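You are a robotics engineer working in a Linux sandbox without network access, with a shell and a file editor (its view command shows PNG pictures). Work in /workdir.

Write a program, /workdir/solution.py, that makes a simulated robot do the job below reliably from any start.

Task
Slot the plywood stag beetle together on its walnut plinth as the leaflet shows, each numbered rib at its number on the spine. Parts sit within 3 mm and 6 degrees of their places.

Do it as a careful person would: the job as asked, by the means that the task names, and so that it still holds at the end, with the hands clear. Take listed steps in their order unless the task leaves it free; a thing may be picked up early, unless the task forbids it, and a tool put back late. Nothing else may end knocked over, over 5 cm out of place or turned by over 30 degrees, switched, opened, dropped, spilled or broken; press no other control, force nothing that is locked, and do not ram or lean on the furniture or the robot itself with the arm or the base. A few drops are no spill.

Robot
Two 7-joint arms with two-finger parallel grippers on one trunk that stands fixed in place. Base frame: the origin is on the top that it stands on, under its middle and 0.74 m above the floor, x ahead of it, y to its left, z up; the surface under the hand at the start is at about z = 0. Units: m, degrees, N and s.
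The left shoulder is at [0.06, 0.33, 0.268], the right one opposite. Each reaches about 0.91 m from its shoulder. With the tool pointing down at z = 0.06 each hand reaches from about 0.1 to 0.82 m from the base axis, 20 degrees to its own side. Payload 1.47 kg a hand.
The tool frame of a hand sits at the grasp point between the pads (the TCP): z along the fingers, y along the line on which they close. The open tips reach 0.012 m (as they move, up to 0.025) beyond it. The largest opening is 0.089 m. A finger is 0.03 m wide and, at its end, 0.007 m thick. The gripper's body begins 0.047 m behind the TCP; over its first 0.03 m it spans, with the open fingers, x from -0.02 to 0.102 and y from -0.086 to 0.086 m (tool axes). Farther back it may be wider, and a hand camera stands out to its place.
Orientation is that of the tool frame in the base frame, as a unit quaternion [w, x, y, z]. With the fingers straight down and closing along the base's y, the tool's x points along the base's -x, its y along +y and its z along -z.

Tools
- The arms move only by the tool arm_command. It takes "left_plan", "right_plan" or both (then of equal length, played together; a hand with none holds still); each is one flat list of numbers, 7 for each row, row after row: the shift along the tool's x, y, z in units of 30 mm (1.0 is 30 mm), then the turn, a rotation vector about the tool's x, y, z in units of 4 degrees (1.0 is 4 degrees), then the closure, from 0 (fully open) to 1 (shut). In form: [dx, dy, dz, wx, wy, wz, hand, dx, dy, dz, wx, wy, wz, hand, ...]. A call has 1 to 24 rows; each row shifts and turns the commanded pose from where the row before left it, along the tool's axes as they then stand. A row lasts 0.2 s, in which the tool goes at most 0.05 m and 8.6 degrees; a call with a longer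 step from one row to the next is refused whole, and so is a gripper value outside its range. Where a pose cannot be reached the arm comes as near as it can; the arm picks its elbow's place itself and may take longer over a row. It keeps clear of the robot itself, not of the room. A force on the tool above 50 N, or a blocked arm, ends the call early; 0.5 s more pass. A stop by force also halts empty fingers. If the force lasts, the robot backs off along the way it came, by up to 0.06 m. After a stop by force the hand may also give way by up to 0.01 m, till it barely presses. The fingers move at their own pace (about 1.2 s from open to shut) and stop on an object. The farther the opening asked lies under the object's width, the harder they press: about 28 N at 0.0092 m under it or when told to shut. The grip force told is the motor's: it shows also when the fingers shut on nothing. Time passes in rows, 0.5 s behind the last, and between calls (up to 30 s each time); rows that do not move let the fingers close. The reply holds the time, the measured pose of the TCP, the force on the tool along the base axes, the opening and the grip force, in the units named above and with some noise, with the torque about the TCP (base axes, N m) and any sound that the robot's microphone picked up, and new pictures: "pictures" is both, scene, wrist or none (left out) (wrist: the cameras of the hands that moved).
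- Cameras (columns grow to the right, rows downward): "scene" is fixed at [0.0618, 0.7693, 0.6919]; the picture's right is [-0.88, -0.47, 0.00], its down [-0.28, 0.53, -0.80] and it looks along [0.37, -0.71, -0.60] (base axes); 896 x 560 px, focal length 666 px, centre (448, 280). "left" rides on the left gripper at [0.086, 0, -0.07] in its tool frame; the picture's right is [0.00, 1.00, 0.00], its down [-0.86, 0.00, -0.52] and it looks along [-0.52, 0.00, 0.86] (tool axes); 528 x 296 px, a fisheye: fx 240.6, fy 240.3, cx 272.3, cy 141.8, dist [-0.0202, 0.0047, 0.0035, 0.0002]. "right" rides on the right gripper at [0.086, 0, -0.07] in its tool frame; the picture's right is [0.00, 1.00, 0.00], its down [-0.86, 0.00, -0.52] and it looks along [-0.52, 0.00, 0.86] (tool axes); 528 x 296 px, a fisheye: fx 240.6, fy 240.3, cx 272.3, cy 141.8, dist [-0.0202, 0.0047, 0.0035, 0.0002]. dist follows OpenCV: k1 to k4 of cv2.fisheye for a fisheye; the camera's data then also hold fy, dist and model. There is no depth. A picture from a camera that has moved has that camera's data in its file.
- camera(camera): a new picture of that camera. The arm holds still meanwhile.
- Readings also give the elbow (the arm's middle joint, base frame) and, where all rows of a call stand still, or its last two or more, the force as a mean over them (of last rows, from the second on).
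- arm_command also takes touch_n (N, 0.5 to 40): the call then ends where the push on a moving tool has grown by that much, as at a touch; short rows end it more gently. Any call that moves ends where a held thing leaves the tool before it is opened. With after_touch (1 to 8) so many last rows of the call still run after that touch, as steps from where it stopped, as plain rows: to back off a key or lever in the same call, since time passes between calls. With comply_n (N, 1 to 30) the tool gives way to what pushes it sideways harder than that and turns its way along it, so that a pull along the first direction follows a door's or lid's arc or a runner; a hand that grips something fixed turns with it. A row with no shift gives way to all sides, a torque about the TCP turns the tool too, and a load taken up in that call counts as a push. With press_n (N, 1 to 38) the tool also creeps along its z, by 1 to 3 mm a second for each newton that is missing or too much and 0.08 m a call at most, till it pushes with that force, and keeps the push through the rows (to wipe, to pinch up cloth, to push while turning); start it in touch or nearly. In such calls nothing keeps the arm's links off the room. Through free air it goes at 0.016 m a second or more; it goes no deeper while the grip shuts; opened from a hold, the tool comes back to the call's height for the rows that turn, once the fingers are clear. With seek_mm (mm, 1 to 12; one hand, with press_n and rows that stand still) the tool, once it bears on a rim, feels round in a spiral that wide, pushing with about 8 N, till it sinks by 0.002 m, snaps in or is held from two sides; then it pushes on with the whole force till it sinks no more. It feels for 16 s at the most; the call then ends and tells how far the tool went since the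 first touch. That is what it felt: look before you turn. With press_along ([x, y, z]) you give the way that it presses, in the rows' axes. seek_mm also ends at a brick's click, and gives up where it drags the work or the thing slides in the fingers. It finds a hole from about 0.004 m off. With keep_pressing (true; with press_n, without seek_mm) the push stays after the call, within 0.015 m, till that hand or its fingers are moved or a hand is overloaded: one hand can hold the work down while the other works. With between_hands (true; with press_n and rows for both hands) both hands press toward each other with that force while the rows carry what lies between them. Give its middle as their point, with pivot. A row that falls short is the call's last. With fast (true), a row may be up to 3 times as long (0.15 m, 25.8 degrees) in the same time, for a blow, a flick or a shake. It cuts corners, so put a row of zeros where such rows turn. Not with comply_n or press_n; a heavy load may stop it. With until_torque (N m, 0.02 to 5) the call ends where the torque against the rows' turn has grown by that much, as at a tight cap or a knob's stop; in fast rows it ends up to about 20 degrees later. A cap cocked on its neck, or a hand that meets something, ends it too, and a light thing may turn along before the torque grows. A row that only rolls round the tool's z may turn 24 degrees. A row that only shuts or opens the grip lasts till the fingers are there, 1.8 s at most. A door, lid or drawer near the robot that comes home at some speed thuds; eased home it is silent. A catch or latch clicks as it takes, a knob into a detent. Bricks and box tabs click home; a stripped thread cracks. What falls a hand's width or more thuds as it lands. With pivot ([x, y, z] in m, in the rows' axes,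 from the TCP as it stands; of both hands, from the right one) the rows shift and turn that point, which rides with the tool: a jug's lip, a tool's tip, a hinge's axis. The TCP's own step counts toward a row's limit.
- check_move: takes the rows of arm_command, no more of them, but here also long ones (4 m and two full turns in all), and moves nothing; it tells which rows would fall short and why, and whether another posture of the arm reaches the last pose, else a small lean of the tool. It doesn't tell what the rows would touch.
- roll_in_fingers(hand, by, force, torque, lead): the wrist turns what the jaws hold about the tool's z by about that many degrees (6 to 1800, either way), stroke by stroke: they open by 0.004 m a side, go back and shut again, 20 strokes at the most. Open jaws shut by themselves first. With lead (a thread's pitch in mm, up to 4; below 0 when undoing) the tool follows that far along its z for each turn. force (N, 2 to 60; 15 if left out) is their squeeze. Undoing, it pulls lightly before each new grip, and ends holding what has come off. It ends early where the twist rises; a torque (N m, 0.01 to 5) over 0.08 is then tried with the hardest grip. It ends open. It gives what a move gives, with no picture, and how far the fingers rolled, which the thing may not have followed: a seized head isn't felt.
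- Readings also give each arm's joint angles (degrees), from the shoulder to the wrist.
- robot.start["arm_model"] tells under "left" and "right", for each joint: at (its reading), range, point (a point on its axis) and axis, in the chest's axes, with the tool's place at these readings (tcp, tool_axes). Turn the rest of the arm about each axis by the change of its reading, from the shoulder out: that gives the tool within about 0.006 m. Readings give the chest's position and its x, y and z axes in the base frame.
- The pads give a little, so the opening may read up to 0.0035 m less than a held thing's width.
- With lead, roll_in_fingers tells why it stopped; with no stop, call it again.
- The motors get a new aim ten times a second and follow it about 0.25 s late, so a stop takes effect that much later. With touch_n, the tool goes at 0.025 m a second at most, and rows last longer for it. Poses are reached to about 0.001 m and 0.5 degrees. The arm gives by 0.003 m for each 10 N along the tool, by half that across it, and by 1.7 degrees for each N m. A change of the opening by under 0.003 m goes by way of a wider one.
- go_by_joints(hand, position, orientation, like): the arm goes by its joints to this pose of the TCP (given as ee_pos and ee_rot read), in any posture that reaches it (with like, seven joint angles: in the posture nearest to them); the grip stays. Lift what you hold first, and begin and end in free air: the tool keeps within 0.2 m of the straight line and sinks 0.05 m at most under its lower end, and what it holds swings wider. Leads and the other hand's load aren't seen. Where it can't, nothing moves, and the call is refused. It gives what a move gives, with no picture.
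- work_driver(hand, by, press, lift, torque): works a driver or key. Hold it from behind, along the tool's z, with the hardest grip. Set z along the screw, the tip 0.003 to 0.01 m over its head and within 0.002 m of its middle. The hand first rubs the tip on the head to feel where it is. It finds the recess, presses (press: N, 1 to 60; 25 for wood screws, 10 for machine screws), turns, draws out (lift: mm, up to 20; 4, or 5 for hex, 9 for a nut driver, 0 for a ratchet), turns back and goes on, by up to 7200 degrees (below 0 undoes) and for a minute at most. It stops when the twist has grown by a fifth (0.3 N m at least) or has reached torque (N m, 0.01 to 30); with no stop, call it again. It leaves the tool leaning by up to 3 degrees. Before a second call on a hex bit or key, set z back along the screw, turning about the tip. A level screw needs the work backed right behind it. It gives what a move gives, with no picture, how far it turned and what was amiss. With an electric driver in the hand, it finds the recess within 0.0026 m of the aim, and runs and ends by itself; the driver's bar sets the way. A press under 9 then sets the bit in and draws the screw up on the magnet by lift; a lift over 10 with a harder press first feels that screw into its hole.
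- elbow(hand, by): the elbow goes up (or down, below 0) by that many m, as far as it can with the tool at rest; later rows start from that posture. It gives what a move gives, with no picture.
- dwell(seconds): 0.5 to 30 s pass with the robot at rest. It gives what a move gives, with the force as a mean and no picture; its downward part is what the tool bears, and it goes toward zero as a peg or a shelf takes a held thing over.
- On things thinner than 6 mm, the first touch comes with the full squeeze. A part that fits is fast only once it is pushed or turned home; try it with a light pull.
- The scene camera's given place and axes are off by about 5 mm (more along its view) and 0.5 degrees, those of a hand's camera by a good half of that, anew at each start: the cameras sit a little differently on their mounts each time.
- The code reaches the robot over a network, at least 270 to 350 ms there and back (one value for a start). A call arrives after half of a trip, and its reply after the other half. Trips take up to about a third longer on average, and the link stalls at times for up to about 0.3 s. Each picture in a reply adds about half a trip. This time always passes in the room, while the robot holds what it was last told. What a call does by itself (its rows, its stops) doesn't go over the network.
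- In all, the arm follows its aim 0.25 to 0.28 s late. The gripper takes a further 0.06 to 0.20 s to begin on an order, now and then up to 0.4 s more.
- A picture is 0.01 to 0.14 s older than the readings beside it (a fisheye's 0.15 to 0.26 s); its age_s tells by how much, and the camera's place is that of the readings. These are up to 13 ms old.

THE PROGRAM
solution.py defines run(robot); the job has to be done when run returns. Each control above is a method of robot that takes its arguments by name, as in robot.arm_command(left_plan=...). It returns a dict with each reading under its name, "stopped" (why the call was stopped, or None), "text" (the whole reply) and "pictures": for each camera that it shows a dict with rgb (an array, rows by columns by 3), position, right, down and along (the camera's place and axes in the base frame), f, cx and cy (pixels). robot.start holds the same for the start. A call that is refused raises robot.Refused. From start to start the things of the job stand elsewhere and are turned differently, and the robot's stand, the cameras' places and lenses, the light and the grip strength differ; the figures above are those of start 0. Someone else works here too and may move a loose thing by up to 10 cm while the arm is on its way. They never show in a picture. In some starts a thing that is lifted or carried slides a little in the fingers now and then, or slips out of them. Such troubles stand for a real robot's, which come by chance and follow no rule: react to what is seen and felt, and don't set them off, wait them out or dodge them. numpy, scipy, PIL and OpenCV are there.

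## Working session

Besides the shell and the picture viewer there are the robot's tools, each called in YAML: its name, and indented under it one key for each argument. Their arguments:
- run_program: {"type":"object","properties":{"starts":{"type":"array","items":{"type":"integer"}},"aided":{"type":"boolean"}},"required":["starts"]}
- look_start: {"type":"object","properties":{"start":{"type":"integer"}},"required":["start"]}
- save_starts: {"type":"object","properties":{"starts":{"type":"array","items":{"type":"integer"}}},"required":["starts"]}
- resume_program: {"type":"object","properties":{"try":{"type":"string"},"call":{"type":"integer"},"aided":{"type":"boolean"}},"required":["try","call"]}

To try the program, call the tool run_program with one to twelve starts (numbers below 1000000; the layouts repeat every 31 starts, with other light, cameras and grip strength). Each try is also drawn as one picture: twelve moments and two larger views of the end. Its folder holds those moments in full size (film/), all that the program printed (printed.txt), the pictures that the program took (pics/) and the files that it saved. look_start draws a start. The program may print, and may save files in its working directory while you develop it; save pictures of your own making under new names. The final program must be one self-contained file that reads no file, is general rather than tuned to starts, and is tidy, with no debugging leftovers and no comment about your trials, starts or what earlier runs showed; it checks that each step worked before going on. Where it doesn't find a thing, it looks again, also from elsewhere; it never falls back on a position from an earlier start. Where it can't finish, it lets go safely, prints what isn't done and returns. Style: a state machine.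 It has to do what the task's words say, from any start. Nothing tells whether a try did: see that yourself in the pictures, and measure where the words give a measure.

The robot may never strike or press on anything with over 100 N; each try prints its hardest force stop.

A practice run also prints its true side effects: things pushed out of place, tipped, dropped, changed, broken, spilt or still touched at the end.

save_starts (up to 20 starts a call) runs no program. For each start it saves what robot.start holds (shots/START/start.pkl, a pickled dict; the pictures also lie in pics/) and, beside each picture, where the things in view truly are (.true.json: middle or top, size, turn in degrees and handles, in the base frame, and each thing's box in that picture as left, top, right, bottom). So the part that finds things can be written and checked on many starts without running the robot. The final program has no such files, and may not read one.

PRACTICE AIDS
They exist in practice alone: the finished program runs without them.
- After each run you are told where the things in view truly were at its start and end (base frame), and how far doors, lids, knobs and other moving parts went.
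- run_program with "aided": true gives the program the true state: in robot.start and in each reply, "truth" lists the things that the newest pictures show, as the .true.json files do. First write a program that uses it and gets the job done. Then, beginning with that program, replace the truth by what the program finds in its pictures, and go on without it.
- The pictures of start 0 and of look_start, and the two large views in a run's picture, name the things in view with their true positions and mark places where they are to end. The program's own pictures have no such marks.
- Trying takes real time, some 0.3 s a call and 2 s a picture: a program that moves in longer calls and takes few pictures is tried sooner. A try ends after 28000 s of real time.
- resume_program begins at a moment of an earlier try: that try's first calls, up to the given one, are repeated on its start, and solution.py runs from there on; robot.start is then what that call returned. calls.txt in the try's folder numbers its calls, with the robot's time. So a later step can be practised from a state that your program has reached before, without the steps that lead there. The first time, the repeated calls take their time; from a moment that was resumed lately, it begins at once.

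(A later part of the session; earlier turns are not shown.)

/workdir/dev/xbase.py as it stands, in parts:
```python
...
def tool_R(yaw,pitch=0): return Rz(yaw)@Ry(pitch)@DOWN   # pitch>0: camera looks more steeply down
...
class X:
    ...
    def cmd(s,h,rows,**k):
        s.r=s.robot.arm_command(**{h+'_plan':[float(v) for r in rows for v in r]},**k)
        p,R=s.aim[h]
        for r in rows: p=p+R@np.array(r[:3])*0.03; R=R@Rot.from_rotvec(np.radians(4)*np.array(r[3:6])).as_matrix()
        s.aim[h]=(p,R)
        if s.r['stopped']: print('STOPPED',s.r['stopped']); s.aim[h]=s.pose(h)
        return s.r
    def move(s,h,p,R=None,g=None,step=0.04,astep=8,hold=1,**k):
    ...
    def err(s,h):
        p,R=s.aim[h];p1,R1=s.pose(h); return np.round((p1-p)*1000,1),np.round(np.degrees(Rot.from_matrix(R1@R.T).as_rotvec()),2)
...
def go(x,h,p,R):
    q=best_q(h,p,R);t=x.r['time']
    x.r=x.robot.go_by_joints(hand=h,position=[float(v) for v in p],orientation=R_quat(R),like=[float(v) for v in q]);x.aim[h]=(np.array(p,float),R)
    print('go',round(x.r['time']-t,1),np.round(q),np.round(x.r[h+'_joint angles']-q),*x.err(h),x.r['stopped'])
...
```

View /workdir/pics/a.png

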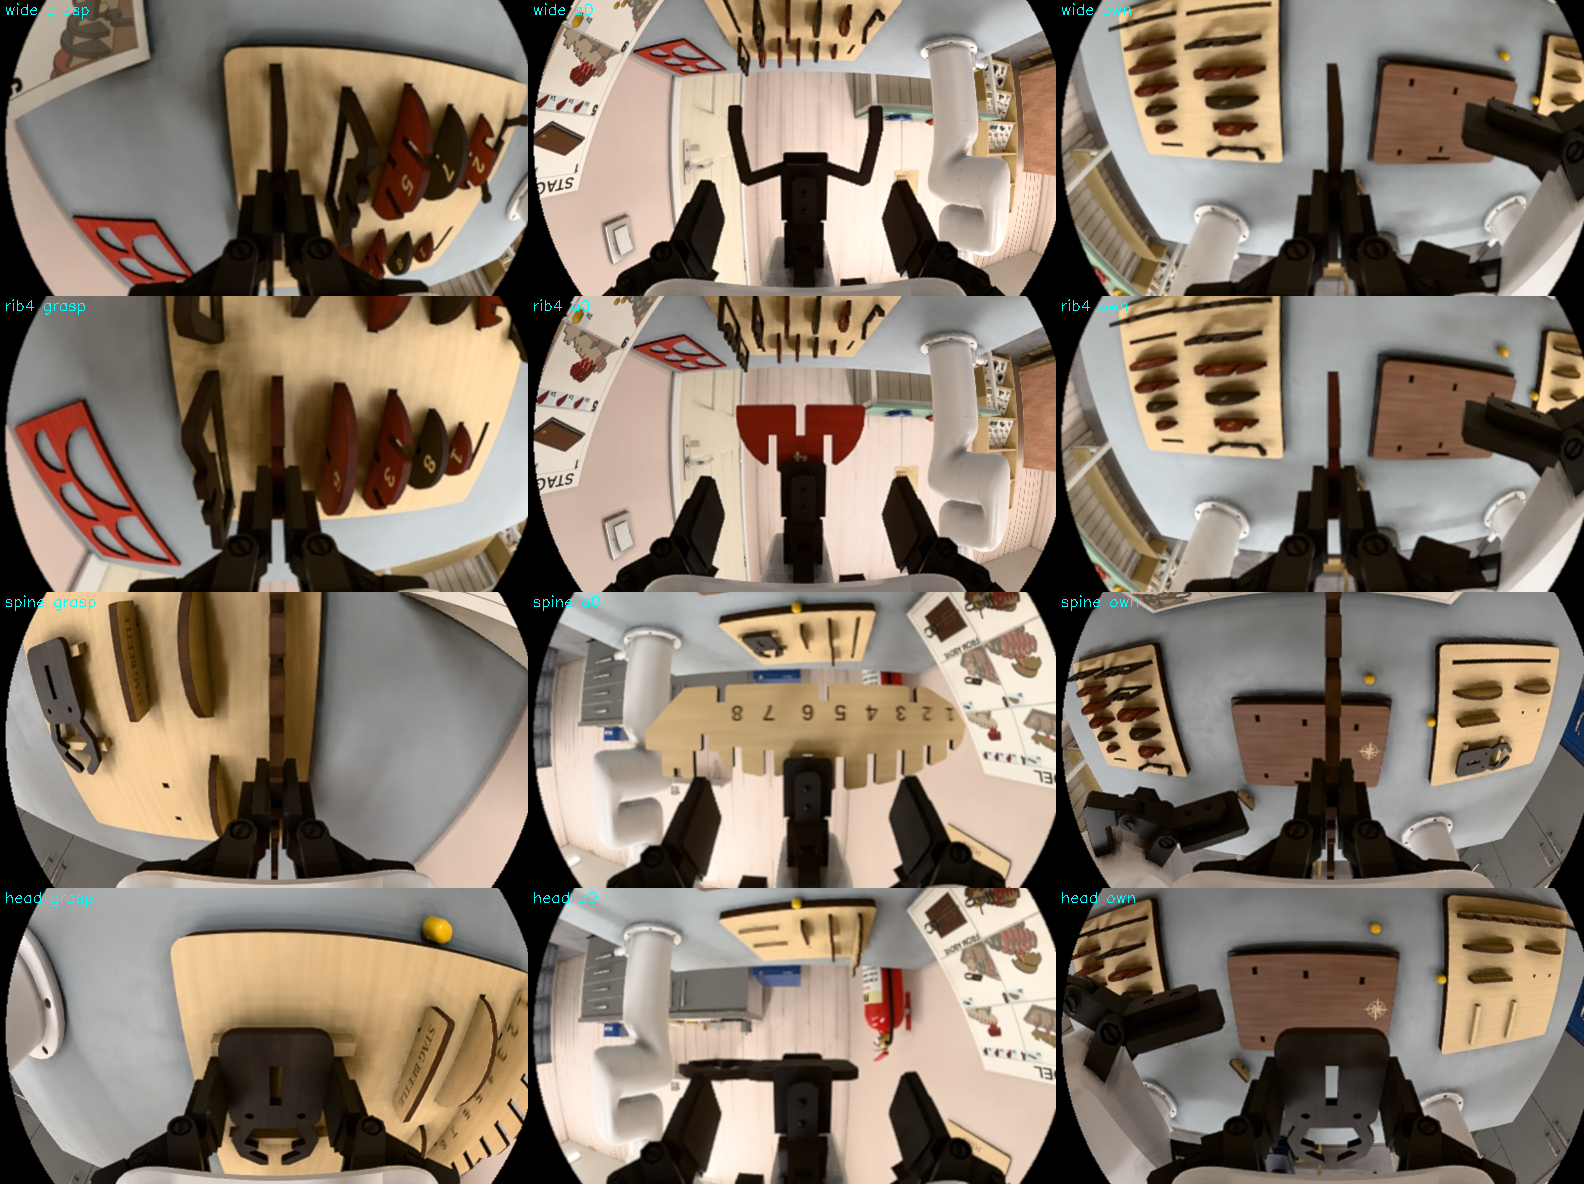

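View /workdir/pics/b.png

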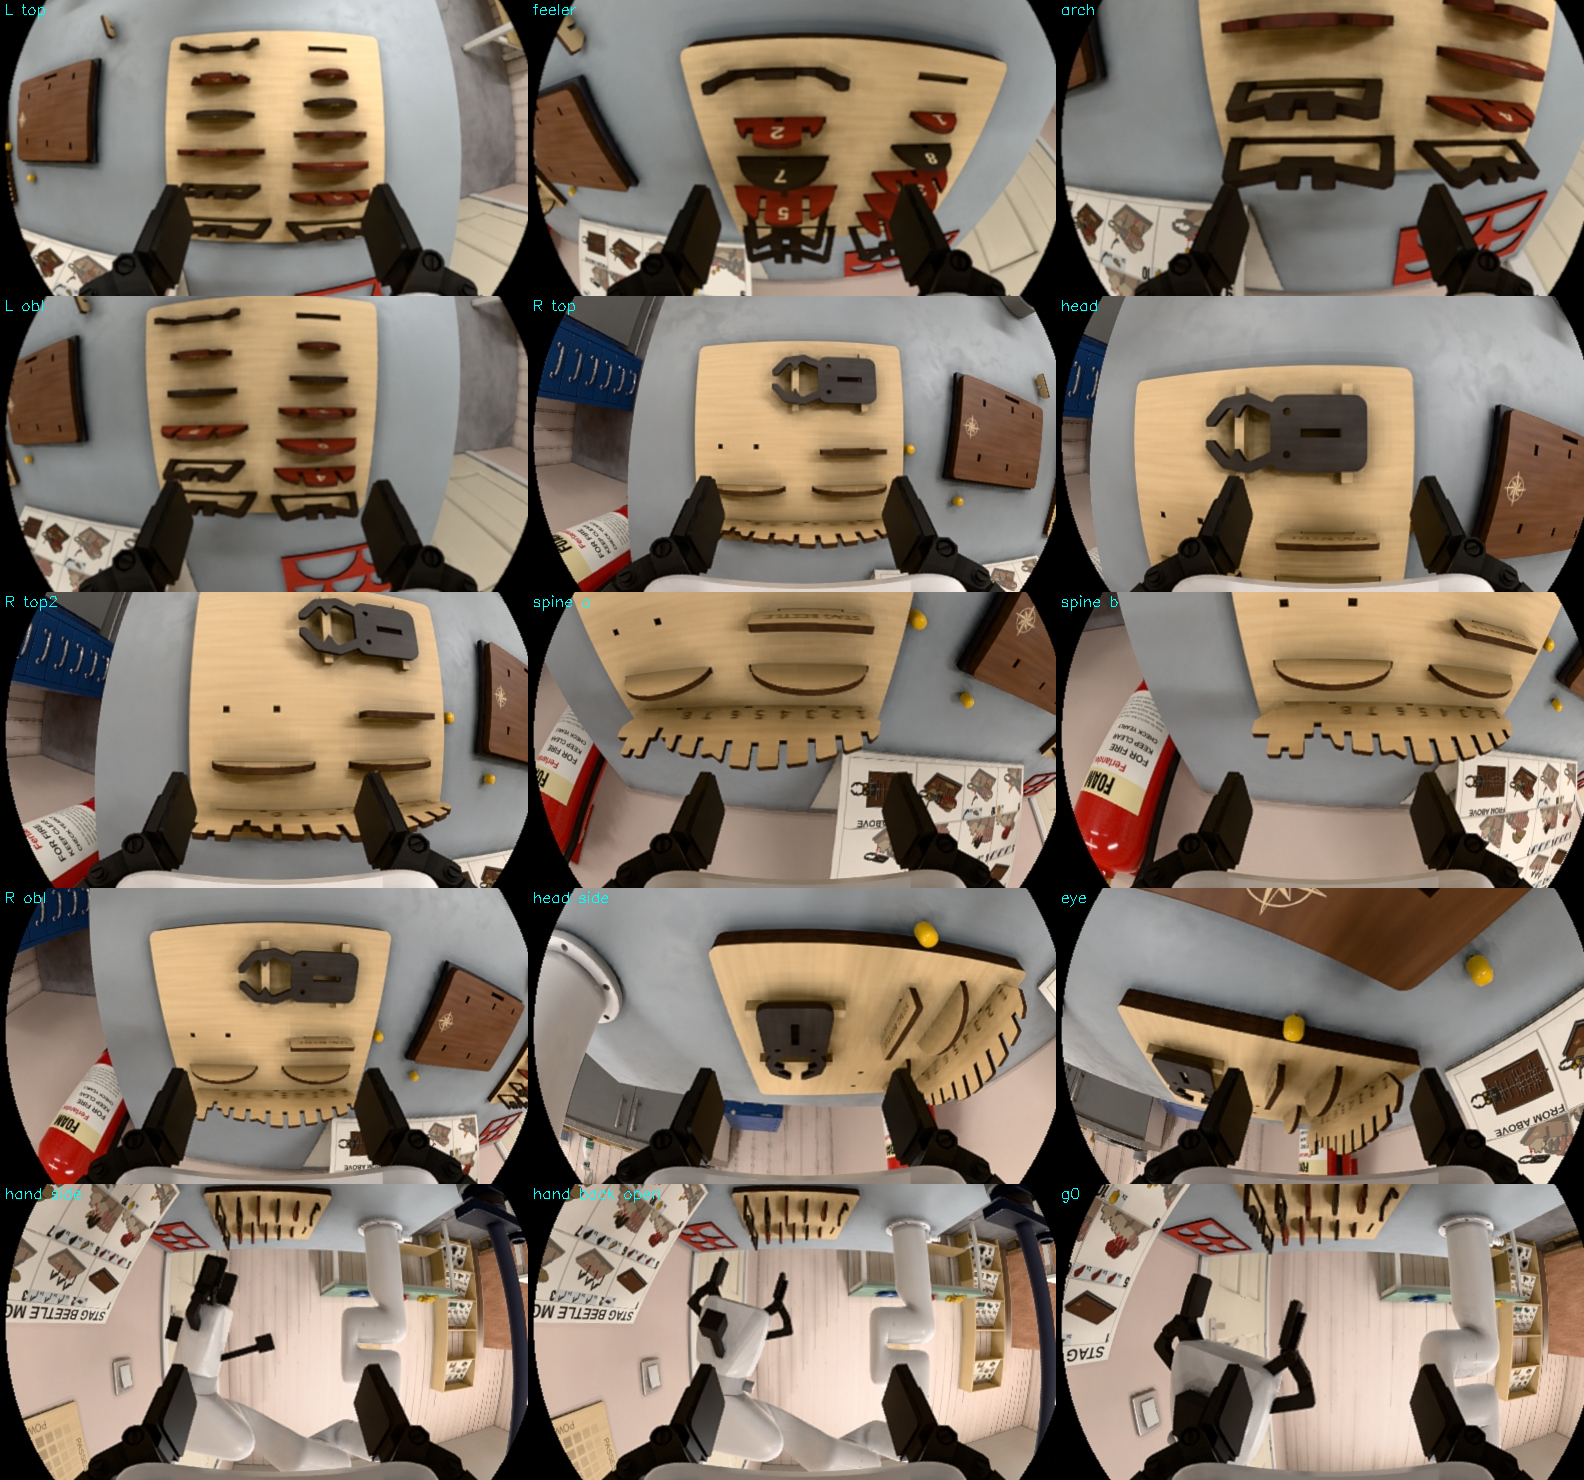

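```bash
cd /workdir && cat dev/e6.py && cut -c1-250 runs/010_start0/printed.txt | head -70; cut -c1-220 runs/008_start0/printed.txt | head -80
```

```text
def run(robot):
    x=X(robot); t0=time.time()
    np.set_printoptions(suppress=True,linewidth=200)
    h='left'
    go(x,'right',[0.2,-0.6,0.3],tool_R(-170))
    for z in(0.08,0.125):
      for rad in(0.11,0.13,0.15,0.17,0.19):
        out=[]
        for yaw in(0,45,90,135,180):
            p=np.array([0.06,0.33,z])+Rz(-60)@[rad,0,0];R=tool_R(yaw-60);p0,R0=x.aim[h]
            r=robot.check_move(left_plan=[*map(float,R0.T@(p-p0)/0.03),*map(float,np.degrees(Rot.from_matrix(R0.T@R).as_rotvec())/4),0.8])
            t=r['text'];Q=ik(h,p,R)
            out.append(('no' if 'no clear' in t else 'other' if 'short' in t and 'posture' in t else 'ok')+':%d'%len(Q))
            if rad==0.15 and z==0.08: print(t)
        print(z,rad,out)
    x.grip(h,0.8)
    for rad in(0.19,0.17,0.15,0.13):
        p=np.array([0.06,0.33,0.11])+Rz(-60)@[rad,0,0];R=tool_R(90-60)
        try: go(x,h,p,R)
        except robot.Refused as e: print(rad,e,best_q(h,p,R))
    robot.camera(camera='scene')
    go(x,h,[0.31,-0.072,0.15],tool_R(180)); x.grip(h,0.1)
    x.move(h,[0.31,-0.072,0.045])
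    def pl(): return [(t['centre'],t['yaw']) for t in robot.camera(camera='left')['truth'] if 'plinth' in t['name']]
    for f in(8,16,30):
        x.cmd(h,[[0]*6+[0.1]]*6,press_n=f); print(x.r['left_ee_pos'],x.r['left_force'])
        x.cmd(h,[[0.1,0,0,0,0,0.3,0.1]]*10,press_n=f); print(f,x.r['left_ee_pos'],x.r['left_ee_rot'],x.r['left_force'],x.r['left_grip_width'],pl())
    x.aim[h]=x.pose(h);x.move(h,x.pose(h)[0]+[0,0,0.1])
    print(time.time()-t0)
go 3.8 [-63. -35.   1. 136.   0.  79. -73.] [ 3. -0. -2.  0. -1. -0.  2.] [-0.1  0.7 -0.7] [-0.12  0.1  -0.02] None
0.08 0.11 ['no:361', 'no:361', 'no:339', 'no:339', 'no:361']
0.08 0.13 ['no:373', 'other:373', 'no:351', 'other:351', 'other:373']
left hand would fall short: row 1 (row 1: the arm would meet the robot's body; short by 0.05 m and 9.0 degrees; no clear posture reaches the last pose from here; it does with the tool turned by [8.0, 29.0, 0.0] degrees about the base axes)
left hand would fall short: row 1 (row 1: joint 2, 4 at its end (1 is at the shoulder); short by 0.005 m and 0.0 degrees; another posture of the arm reaches the last pose)
left hand would fall short: row 1 (row 1: joint 2, 4 at its end (1 is at the shoulder); short by 0.005 m and 0.0 degrees; no clear posture reaches the last pose from here; it does with the tool turned by [4.0, 14.0, 0.0] degrees about the base axes)
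left hand would fall short: row 1 (row 1: joint 2, 4 at its end (1 is at the shoulder); short by 0.006 m and 1.0 degrees; another posture of the arm reaches the last pose)
every row is in reach
0.08 0.15 ['no:358', 'other:358', 'no:336', 'other:336', 'ok:358']
0.08 0.17 ['no:406', 'ok:384', 'ok:384', 'ok:384', 'ok:406']
0.08 0.19 ['ok:481', 'ok:459', 'ok:463', 'ok:459', 'ok:481']
0.125 0.11 ['no:381', 'no:381', 'no:359', 'no:359', 'no:381']
0.125 0.13 ['no:422', 'ok:400', 'no:400', 'ok:400', 'ok:422']
0.125 0.15 ['no:489', 'ok:467', 'no:467', 'ok:467', 'ok:489']
0.125 0.17 ['ok:557', 'ok:550', 'ok:550', 'ok:550', 'ok:572']
0.125 0.19 ['ok:554', 'ok:549', 'ok:553', 'ok:547', 'ok:569']
go 4.8 [  -4.  -25.   50.  155. -153.  -46.   53.] [-1. -1.  1.  0.  1. -0. -1.] [-0.3  0.  -0.2] [ 0.17 -0.19 -0.2 ] None
go 1.2 [   0.  -29.   44.  158. -153.  -46.   51.] [-2. -1.  1.  0.  1. -1. -2.] [-0.1 -0.2 -0.2] [ 0.2 -0.3 -0.2] None
go 7.9 [116. -32. -39. 162. 153. -47. 131.] [-5.  2.  3. -0.  3.  1. -4.] [ 0.1  0.5 -0.3] [ 0.   0.  -0.2] None
0.13 it found no way there; nothing moved [   6.60668163  -36.84718926   33.99019583  165.88348082 -153.6678234   -49.09525642   47.        ]
go 4.9 [ 59.   6.  -1. 123.   0.  51.  58.] [-1. -0.  1. -0. -0.  0.  0.] [0.1 0.2 0. ] [ 0.    0.   -0.11] None
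[0.3099, -0.0717, 0.0393] [-1.3, 1.8, 8.3]
STOPPED stopped in row 4 (left hand): the held thing left the tool; the commanded pose is now the measured one
8 [0.3155, -0.0724, 0.0399] [0.0, 1.0, -0.024, 0.0] [1.1, 1.0, 0.8] 0.0802 [([0.31, -0.072, 0.012], -91.0)]
[0.315, -0.0739, 0.0386] [-3.6, 3.3, 15.8]
16 [0.3424, -0.0802, 0.0324] [0.002, 0.991, -0.134, 0.001] [-5.2, -1.0, 10.5] 0.0841 [([0.31, -0.072, 0.012], -91.0)]
STOPPED stopped in row 6 (left hand): the held thing left the tool; the commanded pose is now the measured one
[0.3455, -0.0819, 0.0151] [-1.3, 0.5, 6.7]
STOPPED stopped in row 5 (left hand): the force on the tool passed its limit at 50 N (the readings are from after the stop); the commanded pose is now the measured one
30 [0.3536, -0.0875, 0.0094] [0.002, 0.986, -0.167, 0.01] [0.1, 2.3, 6.5] 0.0868 [([0.31, -0.072, 0.012], -91.0)]
45.67838764190674
go 5.0 [ 55. -13. -16. 144.  85.  39.  61.] [-1.  0.  1.  0.  0.  0. -0.] [ 0.4 -0.2 -0.2] [ 0.26  0.19 -0.17] None
go 2.2 [ 17.  -9.  -3. 131.  -0.  57. -78.] [ 1. -0. -1.  0. -0. -0.  0.] [0.2 0.1 0.2] [-0.   -0.16  0.15] None
miss left [ 0.0015 -0.0022  0.0007] 0.16 [17.6, 1.2, -2.9, 138.3, -0.1, 40.5, -78.0]
wide [-0.2  0.1  0.2] [ 0.08 -0.08 -0.01] [0.2 0.2 1.1] [ 0.08 -0.08 -0.01] [0.34, -0.14, 0.15] 0.0059 28.1
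miss left [ 0.0017 -0.0009 -0.0017] 0.12 [17.0, -8.3, -2.4, 131.1, -0.5, 57.1, -77.9]
go 3.3 [ 36. -18.   2. 134.   1.  64.  37.] [-1. -0.  1.  0.  1. -0. -0.] [ 0.  -0.3 -0.1] [-0.23  0.   -0.11] None
STOPPED stopped in row 8 (right hand): the force on the tool passed its limit at 70 N (the readings are from after the stop) (hand on the other arm); the commanded pose is now the measured one
miss left [0.0201 0.007  0.0005] 69.17 [46.7, -11.5, -12.6, 126.8, 0.7, 69.7, -76.9]
go 2.3 [ 17.  -9.  -3. 131.  -0.  57. -78.] [ 1.  0. -1. -0. -0.  0.  0.] [ 0.3 -0.  -0.2] [ 0.    0.16 -0.01] None
STOPPED stopped in row 5 (left hand): the force on the tool changed by as much as was asked; the commanded pose now lies on the row's line, as far along as the tool got
miss left [0.0008 0.0002 0.0128] 0.12 [17.3, 3.8, -3.0, 139.5, 0.4, 36.8, -78.9]
  back [1.6 0.2 0.9] [-0.16  0.   -0.01] [0.6 0.  8.7] [0.2, 0.0, 0.3] None
miss left [-0.0023  0.0031 -0.001 ] 0.16 [16.9, -9.3, -2.8, 132.1, -0.5, 57.1, -78.4]
go 2.2 [ -4.  -9.   0. 132.   0.  57. -96.] [ 1.  0. -1. -0. -0.  0.  0.] [-0.  -0.3  0. ] [ 0.    0.16 -0.01] None
medium [-0.4  0.7  0. ] [ 0.    0.   -0.01] [-0.5  0.7 -0.2] [ 0.    0.16 -0.01] [0.14, 0.25, -0.06] 0.0061 27.6
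miss left [0.0008 0.0017 0.0016] 0.16 [-2.5, -9.1, -0.9, 131.3, -0.1, 57.8, -96.1]
go 3.6 [ 36. -18.   2. 134.   1.  64.  37.] [-3.  0.  2. -0.  1.  0. -1.] [0.2 0.1 0. ] [0.   0.34 0.  ] None
go 2.9 [ -4.  -9.   0. 132.   0.  57. -96.] [ 2.  0. -2. -0. -0.  0. -0.] [0.7 0.3 0.4] [-0.24  0.09 -0.26] None
STOPPED stopped in row 4 (left hand): the force on the tool changed by as much as was asked; the commanded pose now lies on the row's line, as far along as the tool got
miss left [-0.0002  0.0002  0.0175] 0.26 [-1.9, 2.5, -1.3, 140.1, 0.1, 37.2, -95.8]
  back [-0.2  0.2  0.5] [0.   0.   0.23] [ 0.3 -0.5 14.7] [0.7, 0.0, 1.0] None
miss left [ 0.0027 -0.0024 -0.0007] 0.11 [-1.6, -8.8, -1.2, 131.5, -0.2, 57.1, -95.1]
go 1.6 [ 16. -16.  -0. 139.  -0.  58. -77.] [-0. -0.  0.  0.  0. -0. -0.] [-0.2 -0.1  0. ] [-0.   -0.16 -0.17] None
miss left [ 0.0002  0.0035 -0.0013] 0.12 [15.8, -5.9, -0.8, 146.8, 0.0, 39.1, -77.8]
miss left [-0.0001  0.0021 -0.0014] 0.16 [15.9, -1.3, -0.6, 148.2, 0.1, 33.1, -77.6]
narrow [-0.1  2.1 -1.4] [-0.16  0.   -0.01] [-0.1  2.3 -1.2] [-0.08 -0.08 -0.01] [0.1, -0.2, 0.0] 0.0063 27.9
go 3.3 [ 36. -18.   2. 134.   1.  64.  37.] [-2.  0.  2. -0.  1.  0. -0.] [ 0.3 -0.6  0.8] [ 0.11 -0.   -0.11] None
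go 2.7 [ 16. -16.  -0. 139.  -0.  58. -77.] [ 1.  0. -1. -0. -0.  0.  0.] [-0.1  0.  -0.2] [0.09 0.24 0.15] None
miss left [-0.0021 -0.0002 -0.0003] 0.12 [17.1, -5.4, -1.4, 147.2, -0.3, 38.4, -76.8]
miss left [-0.0016  0.0003 -0.0012] 0.26 [17.0, -3.8, -1.4, 147.5, -0.2, 36.5, -77.0]
STOPPED stopped in row 3 (left hand): the force on the tool changed by as much as was asked; the commanded pose now lies on the row's line, as far along as the tool got
miss left [-0.0011  0.0003  0.0164] 0.12 [17.0, -3.6, -1.4, 147.6, -0.3, 36.1, -76.9]
  back [-1.6  0.3 -1.2] [ 0.09  0.24 -0.01] [-1.  -2.  14.6] [-0.5, 0.4, 0.4] None
miss left [ 0.0018 -0.0013  0.002 ] 0.16 [17.0, -16.1, -1.1, 138.0, -0.4, 58.1, -76.7]
go 2.4 [  -7.  -47.   -0.  160.   -0.   68. -100.] [-1.  0.  1. -0.  1. -0. -1.] [ 0.6 -0.5  0. ] [-0.24 -0.08 -0.17] None
miss left [ 0.0006 -0.0024  0.0007] 0.17 [-7.1, -31.2, 0.4, 172.6, 0.4, 38.6, -100.0]
miss left [-0.0006 -0.0024 -0.0006] 0.17 [-6.9, -23.1, 0.1, 174.3, 0.3, 28.8, -99.9]
rib1 [-0.6 -2.4 -0.6] [ 0.    0.   -0.17] [-0.5 -2.3 -0.4] [ 0.08 -0.08 -0.17] [0.09, -0.18, -0.13] 0.006 27.6
miss left [ 0.0015 -0.0013 -0.0013] 0.21 [-7.0, -28.0, -0.1, 173.2, 0.0, 34.7, -100.0]
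go 4.5 [ 36. -18.   2. 134.   1.  64.  37.] [-2.  0.  1.  0.  0. -0. -0.] [ 0.5 -0.1 -0.1] [-0.11 -0.11 -0.11] None
STOPPED stopped in row 9 (left hand): the force on the tool passed its limit at 58 N (the readings are from after the stop) (hand on the other arm); the commanded pose is now the measured one
miss left [ 0.0156 -0.0021  0.0057] 44.24 [52.9, -11.6, -16.6, 125.8, -1.0, 70.6, -99.0]
go 2.9 [  -7.  -47.   -0.  160.   -0.   68. -100.] [-1.  0.  1. -0.  1.  0. -1.] [0.2 0.4 0.1] [-0.16  0.   -0.17] None
miss left [ 0.0009  0.0012 -0.0021] 0.37 [-7.2, -26.6, -0.6, 173.3, -0.1, 33.4, -100.7]
STOPPED stopped in row 4 (left hand): the force on the tool changed by as much as was asked; the commanded pose now lies on the row's line, as far along as the tool got
miss left [0.0002 0.0011 0.0125] 0.24 [-7.2, -25.7, -0.7, 173.7, -0.1, 32.1, -100.6]
  back [ 0.9  1.2 -2.1] [-0.32  0.01 -0.17] [0.7 3.4 9.9] [0.1, 0.1, -0.1] None
miss left [-0.0009 -0.0014 -0.0014] 0.16 [-6.0, -47.5, -1.1, 160.0, -0.6, 67.4, -99.5]
go 1.6 [ 22. -43.  -0. 157.  -0.  65. -71.] [ 1.  0. -0. -0. -0. -0.  0.] [ 0.5 -0.4 -0.2] [ 0.16 -0.   -0.17] None
rib2 [-0.8 -1.6 -0.2] [ 0.08  0.08 -0.01] [-0.7 -1.6  0. ] [ 0.    0.   -0.01] [1.05, -0.06, 0.12] 0.0058 27.3
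miss left [-0.0013 -0.0029  0.0009] 0.01 [23.2, -42.8, -0.9, 157.2, -0.7, 65.7, -70.0]
Traceback (most recent call last):
  File "solution.py", line 137, in run
    go(x,'left',[0.36,0.10,0.235],tool_R(180)); x.shot('right',n+' a'); x.shot('left',n+' own')
    ~~^^^^^^^^^^^^^^^^^^^^^^^^^^^^^^^^^^^^^^^^
  File "solution.py", line 115, in go
    x.r=x.robot.go_by_joints(hand=h,position=[float(v) for v in p],orientation=R_quat(R),like=[float(v) for v in q]);x.aim[h]=(np.array(p,float),R)
        ~~~~~~~~~~~~~~~~~~~~^^^^^^^^^^^^^^^^^^^^^^^^^^^^^^^^^^^^^^^^^^^^^^^^^^^^^^^^^^^^^^^^^^^^^^^^^^^^^^^^^^^^^^^^
Refused: it found no way there; nothing moved
```

```bash
cd /workdir && cat > dev/e7.py <<'E'
def run(robot):
    x=X(robot); t0=time.time()
    np.set_printoptions(suppress=True,linewidth=200)
    h='left'; rng=np.random.default_rng(int(robot.start['left_ee_pos'][0]*1e4))
    go(x,'right',[0.2,-0.6,0.3],tool_R(-170))
    for k in range(4):
        p=np.array([rng.uniform(0.28,0.42),rng.uniform(-0.1,0.4),0.29]); R=tool_R(rng.uniform(80,200))
        lo=p-[0,0,0.12]
        for step in(0.04,0.015):
            go(x,h,p,R)
            x.move(h,lo,step=step,hold=0); out=[x.err(h)[0]]
            for i in range(2):
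                x.cmd(h,[[0]*7]*3); out.append(x.err(h)[0])
            if step==0.04:
                rows=[];prev=np.zeros(3)
                for i,a in enumerate((3,2.5,2,1.6,1.2,0.8,0.4,0)):
                    c=a*np.array([math.cos(i*1.57),math.sin(i*1.57),0])/30; rows.append([*(c-prev),0,0,0,0]); prev=c
                x.cmd(h,rows); out.append(x.err(h)[0])
            x.move(h,lo-[0,0,0.015],step=0.003,hold=0); out.append(x.err(h)[0])
            print(' step',step,*out)
        go(x,h,p,R); go(x,h,lo,R)
        x.move(h,lo-[0,0,0.015],step=0.003,hold=0); print(' after go',x.err(h)[0])
        go(x,h,lo-[0,0,0.016],R)
    print(x.r['text'])
    print(time.time()-t0)
E
cat dev/xbase.py dev/e7.py > solution.py
```

```text
(no output)
```

run_program:
  starts: [1,2]

```text
start 1: the program ran to its end; ended at 111 s after 61 calls; force stops 0; side effects: none; picture: runs/011_start1/film.png
truly, at the start (base frame, m): walnut plinth middle [0.318, 0.172, 0.012], turned -66.0 degrees; wide leg arch middle [0.461, 0.422, 0.036], turned -90.0 degrees; medium leg arch middle [0.465, 0.548, 0.035], turned -90.0 degrees; narrow leg arch middle [0.421, 0.422, 0.035], turned -90.0 degrees; shell rib middle [0.295, 0.548, 0.022], turned -90.0 degrees; shell rib middle [0.301, 0.422, 0.026], turned -90.0 degrees; shell rib middle [0.363, 0.548, 0.03], turned -90.0 degrees; shell rib middle [0.431, 0.548, 0.032], turned -90.0 degrees; shell rib middle [0.381, 0.422, 0.033], turned -90.0 degrees; shell rib middle [0.397, 0.548, 0.032], turned -90.0 degrees; chest rib middle [0.341, 0.422, 0.028], turned -90.0 degrees; chest rib middle [0.329, 0.548, 0.026], turned -90.0 degrees; neck piece middle [0.602, 0.431, 0.012], turned 167.0 degrees; feeler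 piece middle [0.261, 0.422, 0.023], turned -90.0 degrees; spine piece middle [0.463, -0.157, 0.042], turned -90.0 degrees; wing rail middle [0.418, -0.093, 0.026], turned -90.0 degrees
truly, at the end (base frame, m): walnut plinth middle [0.318, 0.172, 0.012], turned -66.0 degrees; wide leg arch middle [0.461, 0.422, 0.036], turned -90.0 degrees; medium leg arch middle [0.465, 0.548, 0.035], turned -90.0 degrees; narrow leg arch middle [0.421, 0.422, 0.035], turned -90.0 degrees; shell rib middle [0.295, 0.548, 0.022], turned -90.0 degrees; shell rib middle [0.301, 0.422, 0.026], turned -90.0 degrees; shell rib middle [0.363, 0.548, 0.03], turned -90.0 degrees; shell rib middle [0.431, 0.548, 0.032], turned -90.0 degrees; shell rib middle [0.381, 0.422, 0.033], turned -90.0 degrees; shell rib middle [0.397, 0.548, 0.032], turned -90.0 degrees; chest rib middle [0.341, 0.422, 0.028], turned -90.0 degrees; chest rib middle [0.329, 0.548, 0.026], turned -90.0 degrees; neck piece middle [0.602, 0.431, 0.012], turned 167.0 degrees; feeler piece middle [0.261, 0.422, 0.023], turned -90.0 degrees; spine piece middle [0.463, -0.157, 0.042], turned -90.0 degrees; wing rail middle [0.418, -0.093, 0.026], turned -90.0 degrees
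1.  0.  1.] [0.1 0.2 0.3] [ 0.08 -0.08 -0.02] None
 after go [-0.4  0.5 -0.9]
go 1.1 [ 48.   5.  -4. 124.   0.  51. -47.] [-6. -0.  6.  0. -1. -0.  1.] [-0.1  0.7 -0.3] [ 0.08 -0.24 -0.02] None
go 3.1 [ 46. -10.  -2. 117.  -0.  73.  64.] [-2. -0.  2. -0.  0.  0. -0.] [-0.4 -0.2  0.5] [ 0.02 -0.11 -0.04] None
 step 0.04 [ 0.5  0.9 -0.8] [ 0.1  1.1 -1.1] [ 0.1  1.1 -1.1] [ 0.2 -0.  -0.2] [-0.1  0.3  0.1]
go 1.5 [ 46. -10.  -2. 117.  -0.  73.  64.] [-4. -0.  4.  0.  1. -0. -1.] [-0.3 -0.7  0.7] [-0.09 -0.13 -0.15] None
 step 0.015 [ 0.5 -0.1  0. ] [ 0.4 -0.1  0.3] [ 0.4 -0.1  0.3] [-0.1  0.6 -0.1]
go 1.4 [ 46. -10.  -2. 117.  -0.  73.  64.] [-6. -0.  6.  0.  1. -0. -1.] [-0.2 -0.6  0.2] [-0.09 -0.13 -0.15] None
go 1.5 [ 48.  -4.  -5. 131.  -0.  52.  64.] [-9.  0.  9. -0.  1.  0. -1.] [ 0.3  0.3 -0.2] [ 0.11  0.02 -0.04] None
 after go [-0.1  0.4  0.1]
go 1.2 [ 51.  -3.  -7. 133.  -0.  50.  64.] [-12.  -0.  11.   0.   1.   0.  -1.] [-0.2  0.3 -0.1] [ 0.    0.   -0.04] None
go 3.4 [-10. -29.  -1. 134.  -0.  75. -55.] [ 1. -0. -1. -0. -0. -0.  1.] [ 0.5  0.2 -0.2] [ 0.11 -0.04  0.31] None
 step 0.04 [ 0.3 -0.6 -0.5] [ 0.3 -0.5 -0.3] [ 0.3 -0.5 -0.3] [-0.2  0.5 -0.3] [-0.3 -0.2 -0.5]
go 1.6 [-10. -29.  -1. 134.  -0.  75. -55.] [ 2. -0. -2.  0. -1. -0.  1.] [0.1 0.1 0. ] [ 0.06 -0.15 -0.2 ] None
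 step 0.015 [-0.2 -0.   0.5] [-0.   0.1  0.4] [-0.   0.1  0.4] [-0.1 -0.  -0.5]
go 1.5 [-10. -29.  -1. 134.  -0.  75. -55.] [ 1. -0. -1.  0. -0. -0.  0.] [-0.  -0.1 -0.3] [ 0.06 -0.15 -0.2 ] None
go 1.5 [-10. -23.  -1. 150.  -0.  54. -55.] [ 2.  0. -1. -0. -1. -0.  0.] [ 0.4  0.4 -0.3] [ 0.04  0.11 -0.2 ] None
 after go [-0.1  0.1  0.6]
go 1.0 [-10. -22.  -1. 151.  -0.  50. -55.] [ 2. -0. -2.  0. -1. -0.  0.] [-0.   0.2  0.3] [ 0.11 -0.04 -0.2 ] None
time: 110.3
left_ee_pos: [0.3842, 0.3943, 0.1543]
left_ee_rot: [-0.001, 0.926, -0.377, 0.0]
left_force: [-1.1, -0.6, 0.0]
left_wrist_torque: [-0.03, 0.01, 0.01]
left_grip_width: 0.0888
left_gripper_force: 0.1
left_joint angles: [-8.9, -21.6, -2.3, 151.2, -1.2, 50.3, -54.5]
left_elbow: [0.0007, 0.3233, 0.5596]
right_ee_pos: [0.201, -0.6, 0.3005]
right_ee_rot: [-0.001, 0.996, 0.086, 0.002]
right_force: [0.0, 0.3, 0.1]
right_wrist_torque: [0.01, 0.0, 0.01]
right_grip_width: 0.0886
right_gripper_force: 0.0
right_joint angles: [-60.2, -34.4, -1.8, 135.9, -0.8, 78.6, -71.4]
right_elbow: [-0.0018, -0.2269, 0.5395]
chest position: [-0.0002, -0.0, 0.268]
chest axes: [[1.0, 0.0, 0.0], [0.0, 1.0, 0.0], [0.0, 0.0, 1.0]]
58.41946768760681

start 2: the program ran to its end; ended at 110 s after 61 calls; force stops 0; side effects: none; picture: runs/011_start2/film.png
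truly, at the start (base frame, m): walnut plinth middle [0.249, 0.167, 0.012], turned -133.0 degrees; wide leg arch middle [0.474, 0.421, 0.036], turned -89.0 degrees; medium leg arch middle [0.475, 0.547, 0.035], turned -89.0 degrees; narrow leg arch middle [0.434, 0.42, 0.035], turned -89.0 degrees; shell rib middle [0.306, 0.543, 0.022], turned -89.0 degrees; shell rib middle [0.314, 0.417, 0.026], turned -89.0 degrees; shell rib middle [0.374, 0.544, 0.03], turned -89.0 degrees; shell rib middle [0.442, 0.546, 0.032], turned -89.0 degrees; shell rib middle [0.394, 0.419, 0.033], turned -89.0 degrees; shell rib middle [0.408, 0.545, 0.032], turned -89.0 degrees; chest rib middle [0.354, 0.418, 0.028], turned -89.0 degrees; chest rib middle [0.34, 0.544, 0.026], turned -89.0 degrees; neck piece middle [0.17, 0.579, 0.012], turned 49.0 degrees; feeler piece middle [0.274, 0.416, 0.023], turned -89.0 degrees; spine piece middle [0.47, -0.154, 0.042], turned -83.0 degrees; wing rail middle [0.417, -0.097, 0.026], turned -83.0 degrees
truly, at the end (base frame, m): walnut plinth middle [0.249, 0.167, 0.012], turned -133.0 degrees; wide leg arch middle [0.474, 0.421, 0.036], turned -89.0 degrees; medium leg arch middle [0.475, 0.547, 0.035], turned -89.0 degrees; narrow leg arch middle [0.434, 0.42, 0.035], turned -89.0 degrees; shell rib middle [0.306, 0.543, 0.022], turned -89.0 degrees; shell rib middle [0.314, 0.417, 0.026], turned -89.0 degrees; shell rib middle [0.374, 0.544, 0.03], turned -89.0 degrees; shell rib middle [0.442, 0.546, 0.032], turned -89.0 degrees; shell rib middle [0.394, 0.419, 0.033], turned -89.0 degrees; shell rib middle [0.408, 0.545, 0.032], turned -89.0 degrees; chest rib middle [0.354, 0.418, 0.028], turned -89.0 degrees; chest rib middle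 [0.34, 0.544, 0.026], turned -89.0 degrees; neck piece middle [0.17, 0.579, 0.012], turned 49.0 degrees; feeler piece middle [0.274, 0.416, 0.023], turned -89.0 degrees; spine piece middle [0.47, -0.154, 0.042], turned -83.0 degrees; wing rail middle [0.417, -0.097, 0.026], turned -83.0 degrees
. -17.] [-6.  0.  6. -0. -2.  0.  1.] [ 0.7 -0.1  0.2] [0.16 0.03 0.06] None
 after go [ 0.3 -0.1  0.1]
go 1.1 [ 54.  13.   0. 114.  -0.  53. -17.] [-2.  0.  2. -0. -1.  0.  0.] [ 0.4  0.1 -0.2] [0.16 0.03 0.06] None
go 2.5 [ 48.   3.  10. 103.  -1.  74.  57.] [ 9. -0. -9.  0.  0. -0. -0.] [-0.6 -0.3  0.2] [-0.12 -0.34 -0.02] None
 step 0.04 [0.4 0.1 0. ] [ 0.3  0.4 -0.2] [ 0.3  0.4 -0.2] [-0.6  0.1 -0.1] [-0.3  0.   0.1]
go 1.6 [ 48.   3.  10. 103.  -1.  74.  57.] [ 7. -0. -7.  0.  0. -0. -0.] [0.7 0.1 0.2] [-0.   -0.11  0.1 ] None
 step 0.015 [-0.3  0.3 -0.1] [-0.3  0.4 -0.2] [-0.3  0.4 -0.2] [0.  0.2 0.1]
go 1.5 [ 48.   3.  10. 103.  -1.  74.  57.] [ 5. -0. -5.  0.  0. -0.  0.] [-0.5 -0.3  0.4] [-0.12 -0.23  0.1 ] None
go 1.5 [ 55.   8.   3. 117.  -1.  55.  57.] [-2.  0.  3. -0. -1.  0.  0.] [-0.2  0.4 -0.3] [ 0.23 -0.    0.1 ] None
 after go [-0.4  0.  -0.1]
go 1.1 [ 56.   9.   3. 118.  -1.  52.  57.] [-3.  0.  3.  0. -1. -0.  1.] [-0.3 -0.1 -0.3] [-0.   -0.11  0.1 ] None
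go 3.0 [ -2. -39.  -0. 140.  -0.  78. -39.] [ 0.  0. -0. -0. -0.  0.  0.] [ 0.1  0.2 -0.3] [-0.07  0.15  0.08] None
 step 0.04 [-1.1  0.  -1. ] [-1.1  0.  -0.8] [-1.1  0.  -0.8] [0.1 0.5 0.2] [-0.4 -0.3 -0.2]
go 1.6 [ -2. -39.  -0. 140.  -0.  78. -39.] [ 1. -0. -1.  0. -1. -0.  1.] [-0.2 -0.3 -0.3] [-0.07 -0.22  0.08] None
 step 0.015 [ 0.1  0.4 -0.7] [ 0.1  0.4 -0.3] [ 0.1  0.4 -0.3] [0.3 0.1 0.3]
go 1.6 [ -2. -39.  -0. 140.  -0.  78. -39.] [ 1. -0. -0.  0. -0. -0.  0.] [-0.3 -0.3 -0.4] [-0.07 -0.22  0.19] None
go 1.5 [ -2. -34.  -0. 157.  -0.  57. -39.] [ 1. -0. -1. -0. -1.  0.  1.] [-0.1  0.1  0.2] [-0.11  0.04  0.19] None
 after go [ 0.3  0.1 -0.3]
go 1.1 [ -2. -32.  -0. 159.  -0.  53. -39.] [ 1.  0. -1.  0. -1. -0.  1.] [ 0.1  0.1 -0.3] [0.   0.   0.19] None
time: 110.1
left_ee_pos: [0.3448, 0.3395, 0.1537]
left_ee_rot: [0.0, 0.948, -0.318, 0.0]
left_force: [0.4, -0.3, 0.2]
left_wrist_torque: [0.02, -0.01, 0.0]
left_grip_width: 0.0889
left_gripper_force: 0.0
left_joint angles: [-0.7, -32.2, -1.3, 159.1, -0.8, 53.1, -38.4]
left_elbow: [-0.0495, 0.3305, 0.5442]
right_ee_pos: [0.2004, -0.6002, 0.2995]
right_ee_rot: [0.002, 0.996, 0.089, 0.0]
right_force: [0.1, 0.4, -0.5]
right_wrist_torque: [0.03, -0.05, 0.02]
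right_grip_width: 0.0888
right_gripper_force: 0.1
right_joint angles: [-60.3, -34.7, -1.6, 136.2, -1.0, 78.3, -71.7]
right_elbow: [-0.002, -0.2255, 0.5406]
chest position: [-0.0001, 0.0, 0.268]
chest axes: [[1.0, 0.0, 0.0], [0.0, 1.0, 0.0], [0.0, 0.0, 1.0]]
58.486419677734375
```

```bash
cd /workdir; cat runs/011_start1/printed.txt | head -36 | cut -c1-150; grep -h -E "step|after" runs/011_start2/printed.txt; ls -la --time-style=full-iso runs/011_start*/ | head -30
```

```text
go 3.4 [-63. -35.   1. 136.   0.  79. -73.] [ 3.  0. -2. -0. -1.  0.  2.] [ 1.1 -0.1  0.6] [ 0.13 -0.22 -0.13] None
go 3.1 [ 52. -17.  -2. 124.  -0.  73.  38.] [-2.  0.  2. -0.  1.  0. -1.] [ 0.2 -0.3 -0.4] [ 0.13  0.1  -0.28] None
 step 0.04 [ 0.  -0.3 -0.3] [ 0.  -0.7 -0.9] [ 0.  -0.7 -0.9] [-0.3  0.1 -0.7] [-0.6  0.3 -0.2]
go 1.6 [ 52. -17.  -2. 124.  -0.  73.  38.] [-5.  0.  4.  0.  1. -0. -1.] [-0.1 -0.5 -0.2] [-0.11  0.01 -0.06] None
 step 0.015 [ 0.5  0.2 -0.2] [0.4 0.2 0.2] [0.4 0.2 0.2] [ 0.3  0.5 -0.5]
go 1.5 [ 52. -17.  -2. 124.  -0.  73.  38.] [-4. -0.  4.  0.  1.  0. -1.] [-0.6  0.3  0. ] [ 0.    0.   -0.06] None
go 1.5 [ 52. -11.  -2. 138.  -1.  52.  38.] [-6.  0.  5. -0.  1.  0. -1.] [ 0.  -0.8 -0.7] [ 0.14  0.22 -0.17] None
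 after go [-0.1  0.3 -0.1]
go 1.1 [ 53.  -9.  -3. 140.  -1.  49.  38.] [-6.  0.  6. -0.  1.  0. -1.] [ 0.1  0.4 -0.3] [ 0.13  0.1  -0.17] None
go 2.7 [ 30.  -2.  13. 109.   0.  73. -47.] [ 15.  -0. -15.   0.  -1.  -0.   0.] [0.  0.8 0.2] [-0.   -0.16 -0.02] None
 step 0.04 [ 0.1 -0.4  1.7] [-0.4 -0.   1.3] [-0.4 -0.   1.3] [0.3 0.5 0. ] [-0.1 -0.3 -0.1]
go 1.5 [ 30.  -2.  13. 109.   0.  73. -47.] [ 13.  -0. -13.   0.  -1.  -0.   0.] [ 0.  -0.2  0.4] [-0.16 -0.32 -0.02] None
 step 0.015 [ 0.  -0.6  0. ] [ 0.  -0.  -0.1] [ 0.  -0.  -0.2] [ 0.2 -0.2 -0.2]
go 1.5 [ 30.  -2.  13. 109.   0.  73. -47.] [ 12.  -0. -12.   0.  -0.  -0.  -0.] [-0.1 -0.   0.5] [-0.4   0.08 -0.18] None
go 1.4 [ 49.   4.  -5. 122.   0.  54. -47.] [-8. -0.  8. -0. -1.  0.  1.] [0.1 0.2 0.3] [ 0.08 -0.08 -0.02] None
 after go [-0.4  0.5 -0.9]
go 1.1 [ 48.   5.  -4. 124.   0.  51. -47.] [-6. -0.  6.  0. -1. -0.  1.] [-0.1  0.7 -0.3] [ 0.08 -0.24 -0.02] None
go 3.1 [ 46. -10.  -2. 117.  -0.  73.  64.] [-2. -0.  2. -0.  0.  0. -0.] [-0.4 -0.2  0.5] [ 0.02 -0.11 -0.04] None
 step 0.04 [ 0.5  0.9 -0.8] [ 0.1  1.1 -1.1] [ 0.1  1.1 -1.1] [ 0.2 -0.  -0.2] [-0.1  0.3  0.1]
go 1.5 [ 46. -10.  -2. 117.  -0.  73.  64.] [-4. -0.  4.  0.  1. -0. -1.] [-0.3 -0.7  0.7] [-0.09 -0.13 -0.15] None
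 step 0.015 [ 0.5 -0.1  0. ] [ 0.4 -0.1  0.3] [ 0.4 -0.1  0.3] [-0.1  0.6 -0.1]
go 1.4 [ 46. -10.  -2. 117.  -0.  73.  64.] [-6. -0.  6.  0.  1. -0. -1.] [-0.2 -0.6  0.2] [-0.09 -0.13 -0.15] None
go 1.5 [ 48.  -4.  -5. 131.  -0.  52.  64.] [-9.  0.  9. -0.  1.  0. -1.] [ 0.3  0.3 -0.2] [ 0.11  0.02 -0.04] None
 after go [-0.1  0.4  0.1]
go 1.2 [ 51.  -3.  -7. 133.  -0.  50.  64.] [-12.  -0.  11.   0.   1.   0.  -1.] [-0.2  0.3 -0.1] [ 0.    0.   -0.04] None
go 3.4 [-10. -29.  -1. 134.  -0.  75. -55.] [ 1. -0. -1. -0. -0. -0.  1.] [ 0.5  0.2 -0.2] [ 0.11 -0.04  0.31] None
 step 0.04 [ 0.3 -0.6 -0.5] [ 0.3 -0.5 -0.3] [ 0.3 -0.5 -0.3] [-0.2  0.5 -0.3] [-0.3 -0.2 -0.5]
go 1.6 [-10. -29.  -1. 134.  -0.  75. -55.] [ 2. -0. -2.  0. -1. -0.  1.] [0.1 0.1 0. ] [ 0.06 -0.15 -0.2 ] None
 step 0.015 [-0.2 -0.   0.5] [-0.   0.1  0.4] [-0.   0.1  0.4] [-0.1 -0.  -0.5]
go 1.5 [-10. -29.  -1. 134.  -0.  75. -55.] [ 1. -0. -1.  0. -0. -0.  0.] [-0.  -0.1 -0.3] [ 0.06 -0.15 -0.2 ] None
go 1.5 [-10. -23.  -1. 150.  -0.  54. -55.] [ 2.  0. -1. -0. -1. -0.  0.] [ 0.4  0.4 -0.3] [ 0.04  0.11 -0.2 ] None
 after go [-0.1  0.1  0.6]
go 1.0 [-10. -22.  -1. 151.  -0.  50. -55.] [ 2. -0. -2.  0. -1. -0.  0.] [-0.   0.2  0.3] [ 0.11 -0.04 -0.2 ] None
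time: 110.3
left_ee_pos: [0.3842, 0.3943, 0.1543]
left_ee_rot: [-0.001, 0.926, -0.377, 0.0]
 step 0.04 [ 0.7 -0.2  0.9] [0.3 0.1 0.5] [0.3 0.2 0.5] [-0.2  0.   0.1] [ 0.  -0.4  0. ]
 step 0.015 [ 0.1 -0.1 -0.3] [ 0.2 -0.2  0.1] [ 0.2 -0.2  0.1] [-0.3 -0.3 -0.4]
 after go [-0.2 -0.5 -0.2]
 step 0.04 [ 0.4 -0.5  0.1] [ 0.  -0.4  0. ] [ 0.  -0.4  0. ] [-0.3  0.3 -0.1] [ 0.1 -0.3 -0.6]
 step 0.015 [0.2 0.4 0. ] [0.1 0.4 0.3] [0.1 0.4 0.3] [-0.2 -0.3 -0.7]
 after go [ 0.3 -0.1  0.1]
 step 0.04 [0.4 0.1 0. ] [ 0.3  0.4 -0.2] [ 0.3  0.4 -0.2] [-0.6  0.1 -0.1] [-0.3  0.   0.1]
 step 0.015 [-0.3  0.3 -0.1] [-0.3  0.4 -0.2] [-0.3  0.4 -0.2] [0.  0.2 0.1]
 after go [-0.4  0.  -0.1]
 step 0.04 [-1.1  0.  -1. ] [-1.1  0.  -0.8] [-1.1  0.  -0.8] [0.1 0.5 0.2] [-0.4 -0.3 -0.2]
 step 0.015 [ 0.1  0.4 -0.7] [ 0.1  0.4 -0.3] [ 0.1  0.4 -0.3] [0.3 0.1 0.3]
 after go [ 0.3  0.1 -0.3]
runs/011_start1/:
total 1544
drwxr-xr-x  4 agent agent    4096 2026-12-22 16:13:04.839297089 +0000 .
drwxr-xr-x 12 agent agent    4096 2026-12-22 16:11:57.603294253 +0000 ..
-rw-r--r--  1 agent agent    1357 1970-01-01 00:00:00.000000000 +0000 calls.txt
drwxr-xr-x  2 agent agent    4096 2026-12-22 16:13:04.827297088 +0000 film
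-rw-r--r--  1 agent agent 1546601 1970-01-01 00:00:00.000000000 +0000 film.png
drwxr-xr-x  2 agent agent    4096 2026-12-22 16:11:57.931584456 +0000 pics
-rw-r--r--  1 agent agent    3994 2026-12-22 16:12:56.636178074 +0000 printed.txt
-rw-r--r--  1 agent agent    7683 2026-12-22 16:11:57.608162444 +0000 solution.py

runs/011_start2/:
total 1552
drwxr-xr-x  4 agent agent    4096 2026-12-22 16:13:03.807297045 +0000 .
drwxr-xr-x 12 agent agent    4096 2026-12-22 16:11:57.603294253 +0000 ..
-rw-r--r--  1 agent agent    1358 1970-01-01 00:00:00.000000000 +0000 calls.txt
drwxr-xr-x  2 agent agent    4096 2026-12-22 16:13:03.799297045 +0000 film
-rw-r--r--  1 agent agent 1553793 1970-01-01 00:00:00.000000000 +0000 film.png
drwxr-xr-x  2 agent agent    4096 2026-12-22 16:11:57.529718708 +0000 pics
-rw-r--r--  1 agent agent    3927 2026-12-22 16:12:56.408025451 +0000 printed.txt
-rw-r--r--  1 agent agent    7683 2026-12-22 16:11:57.214377883 +0000 solution.py
```

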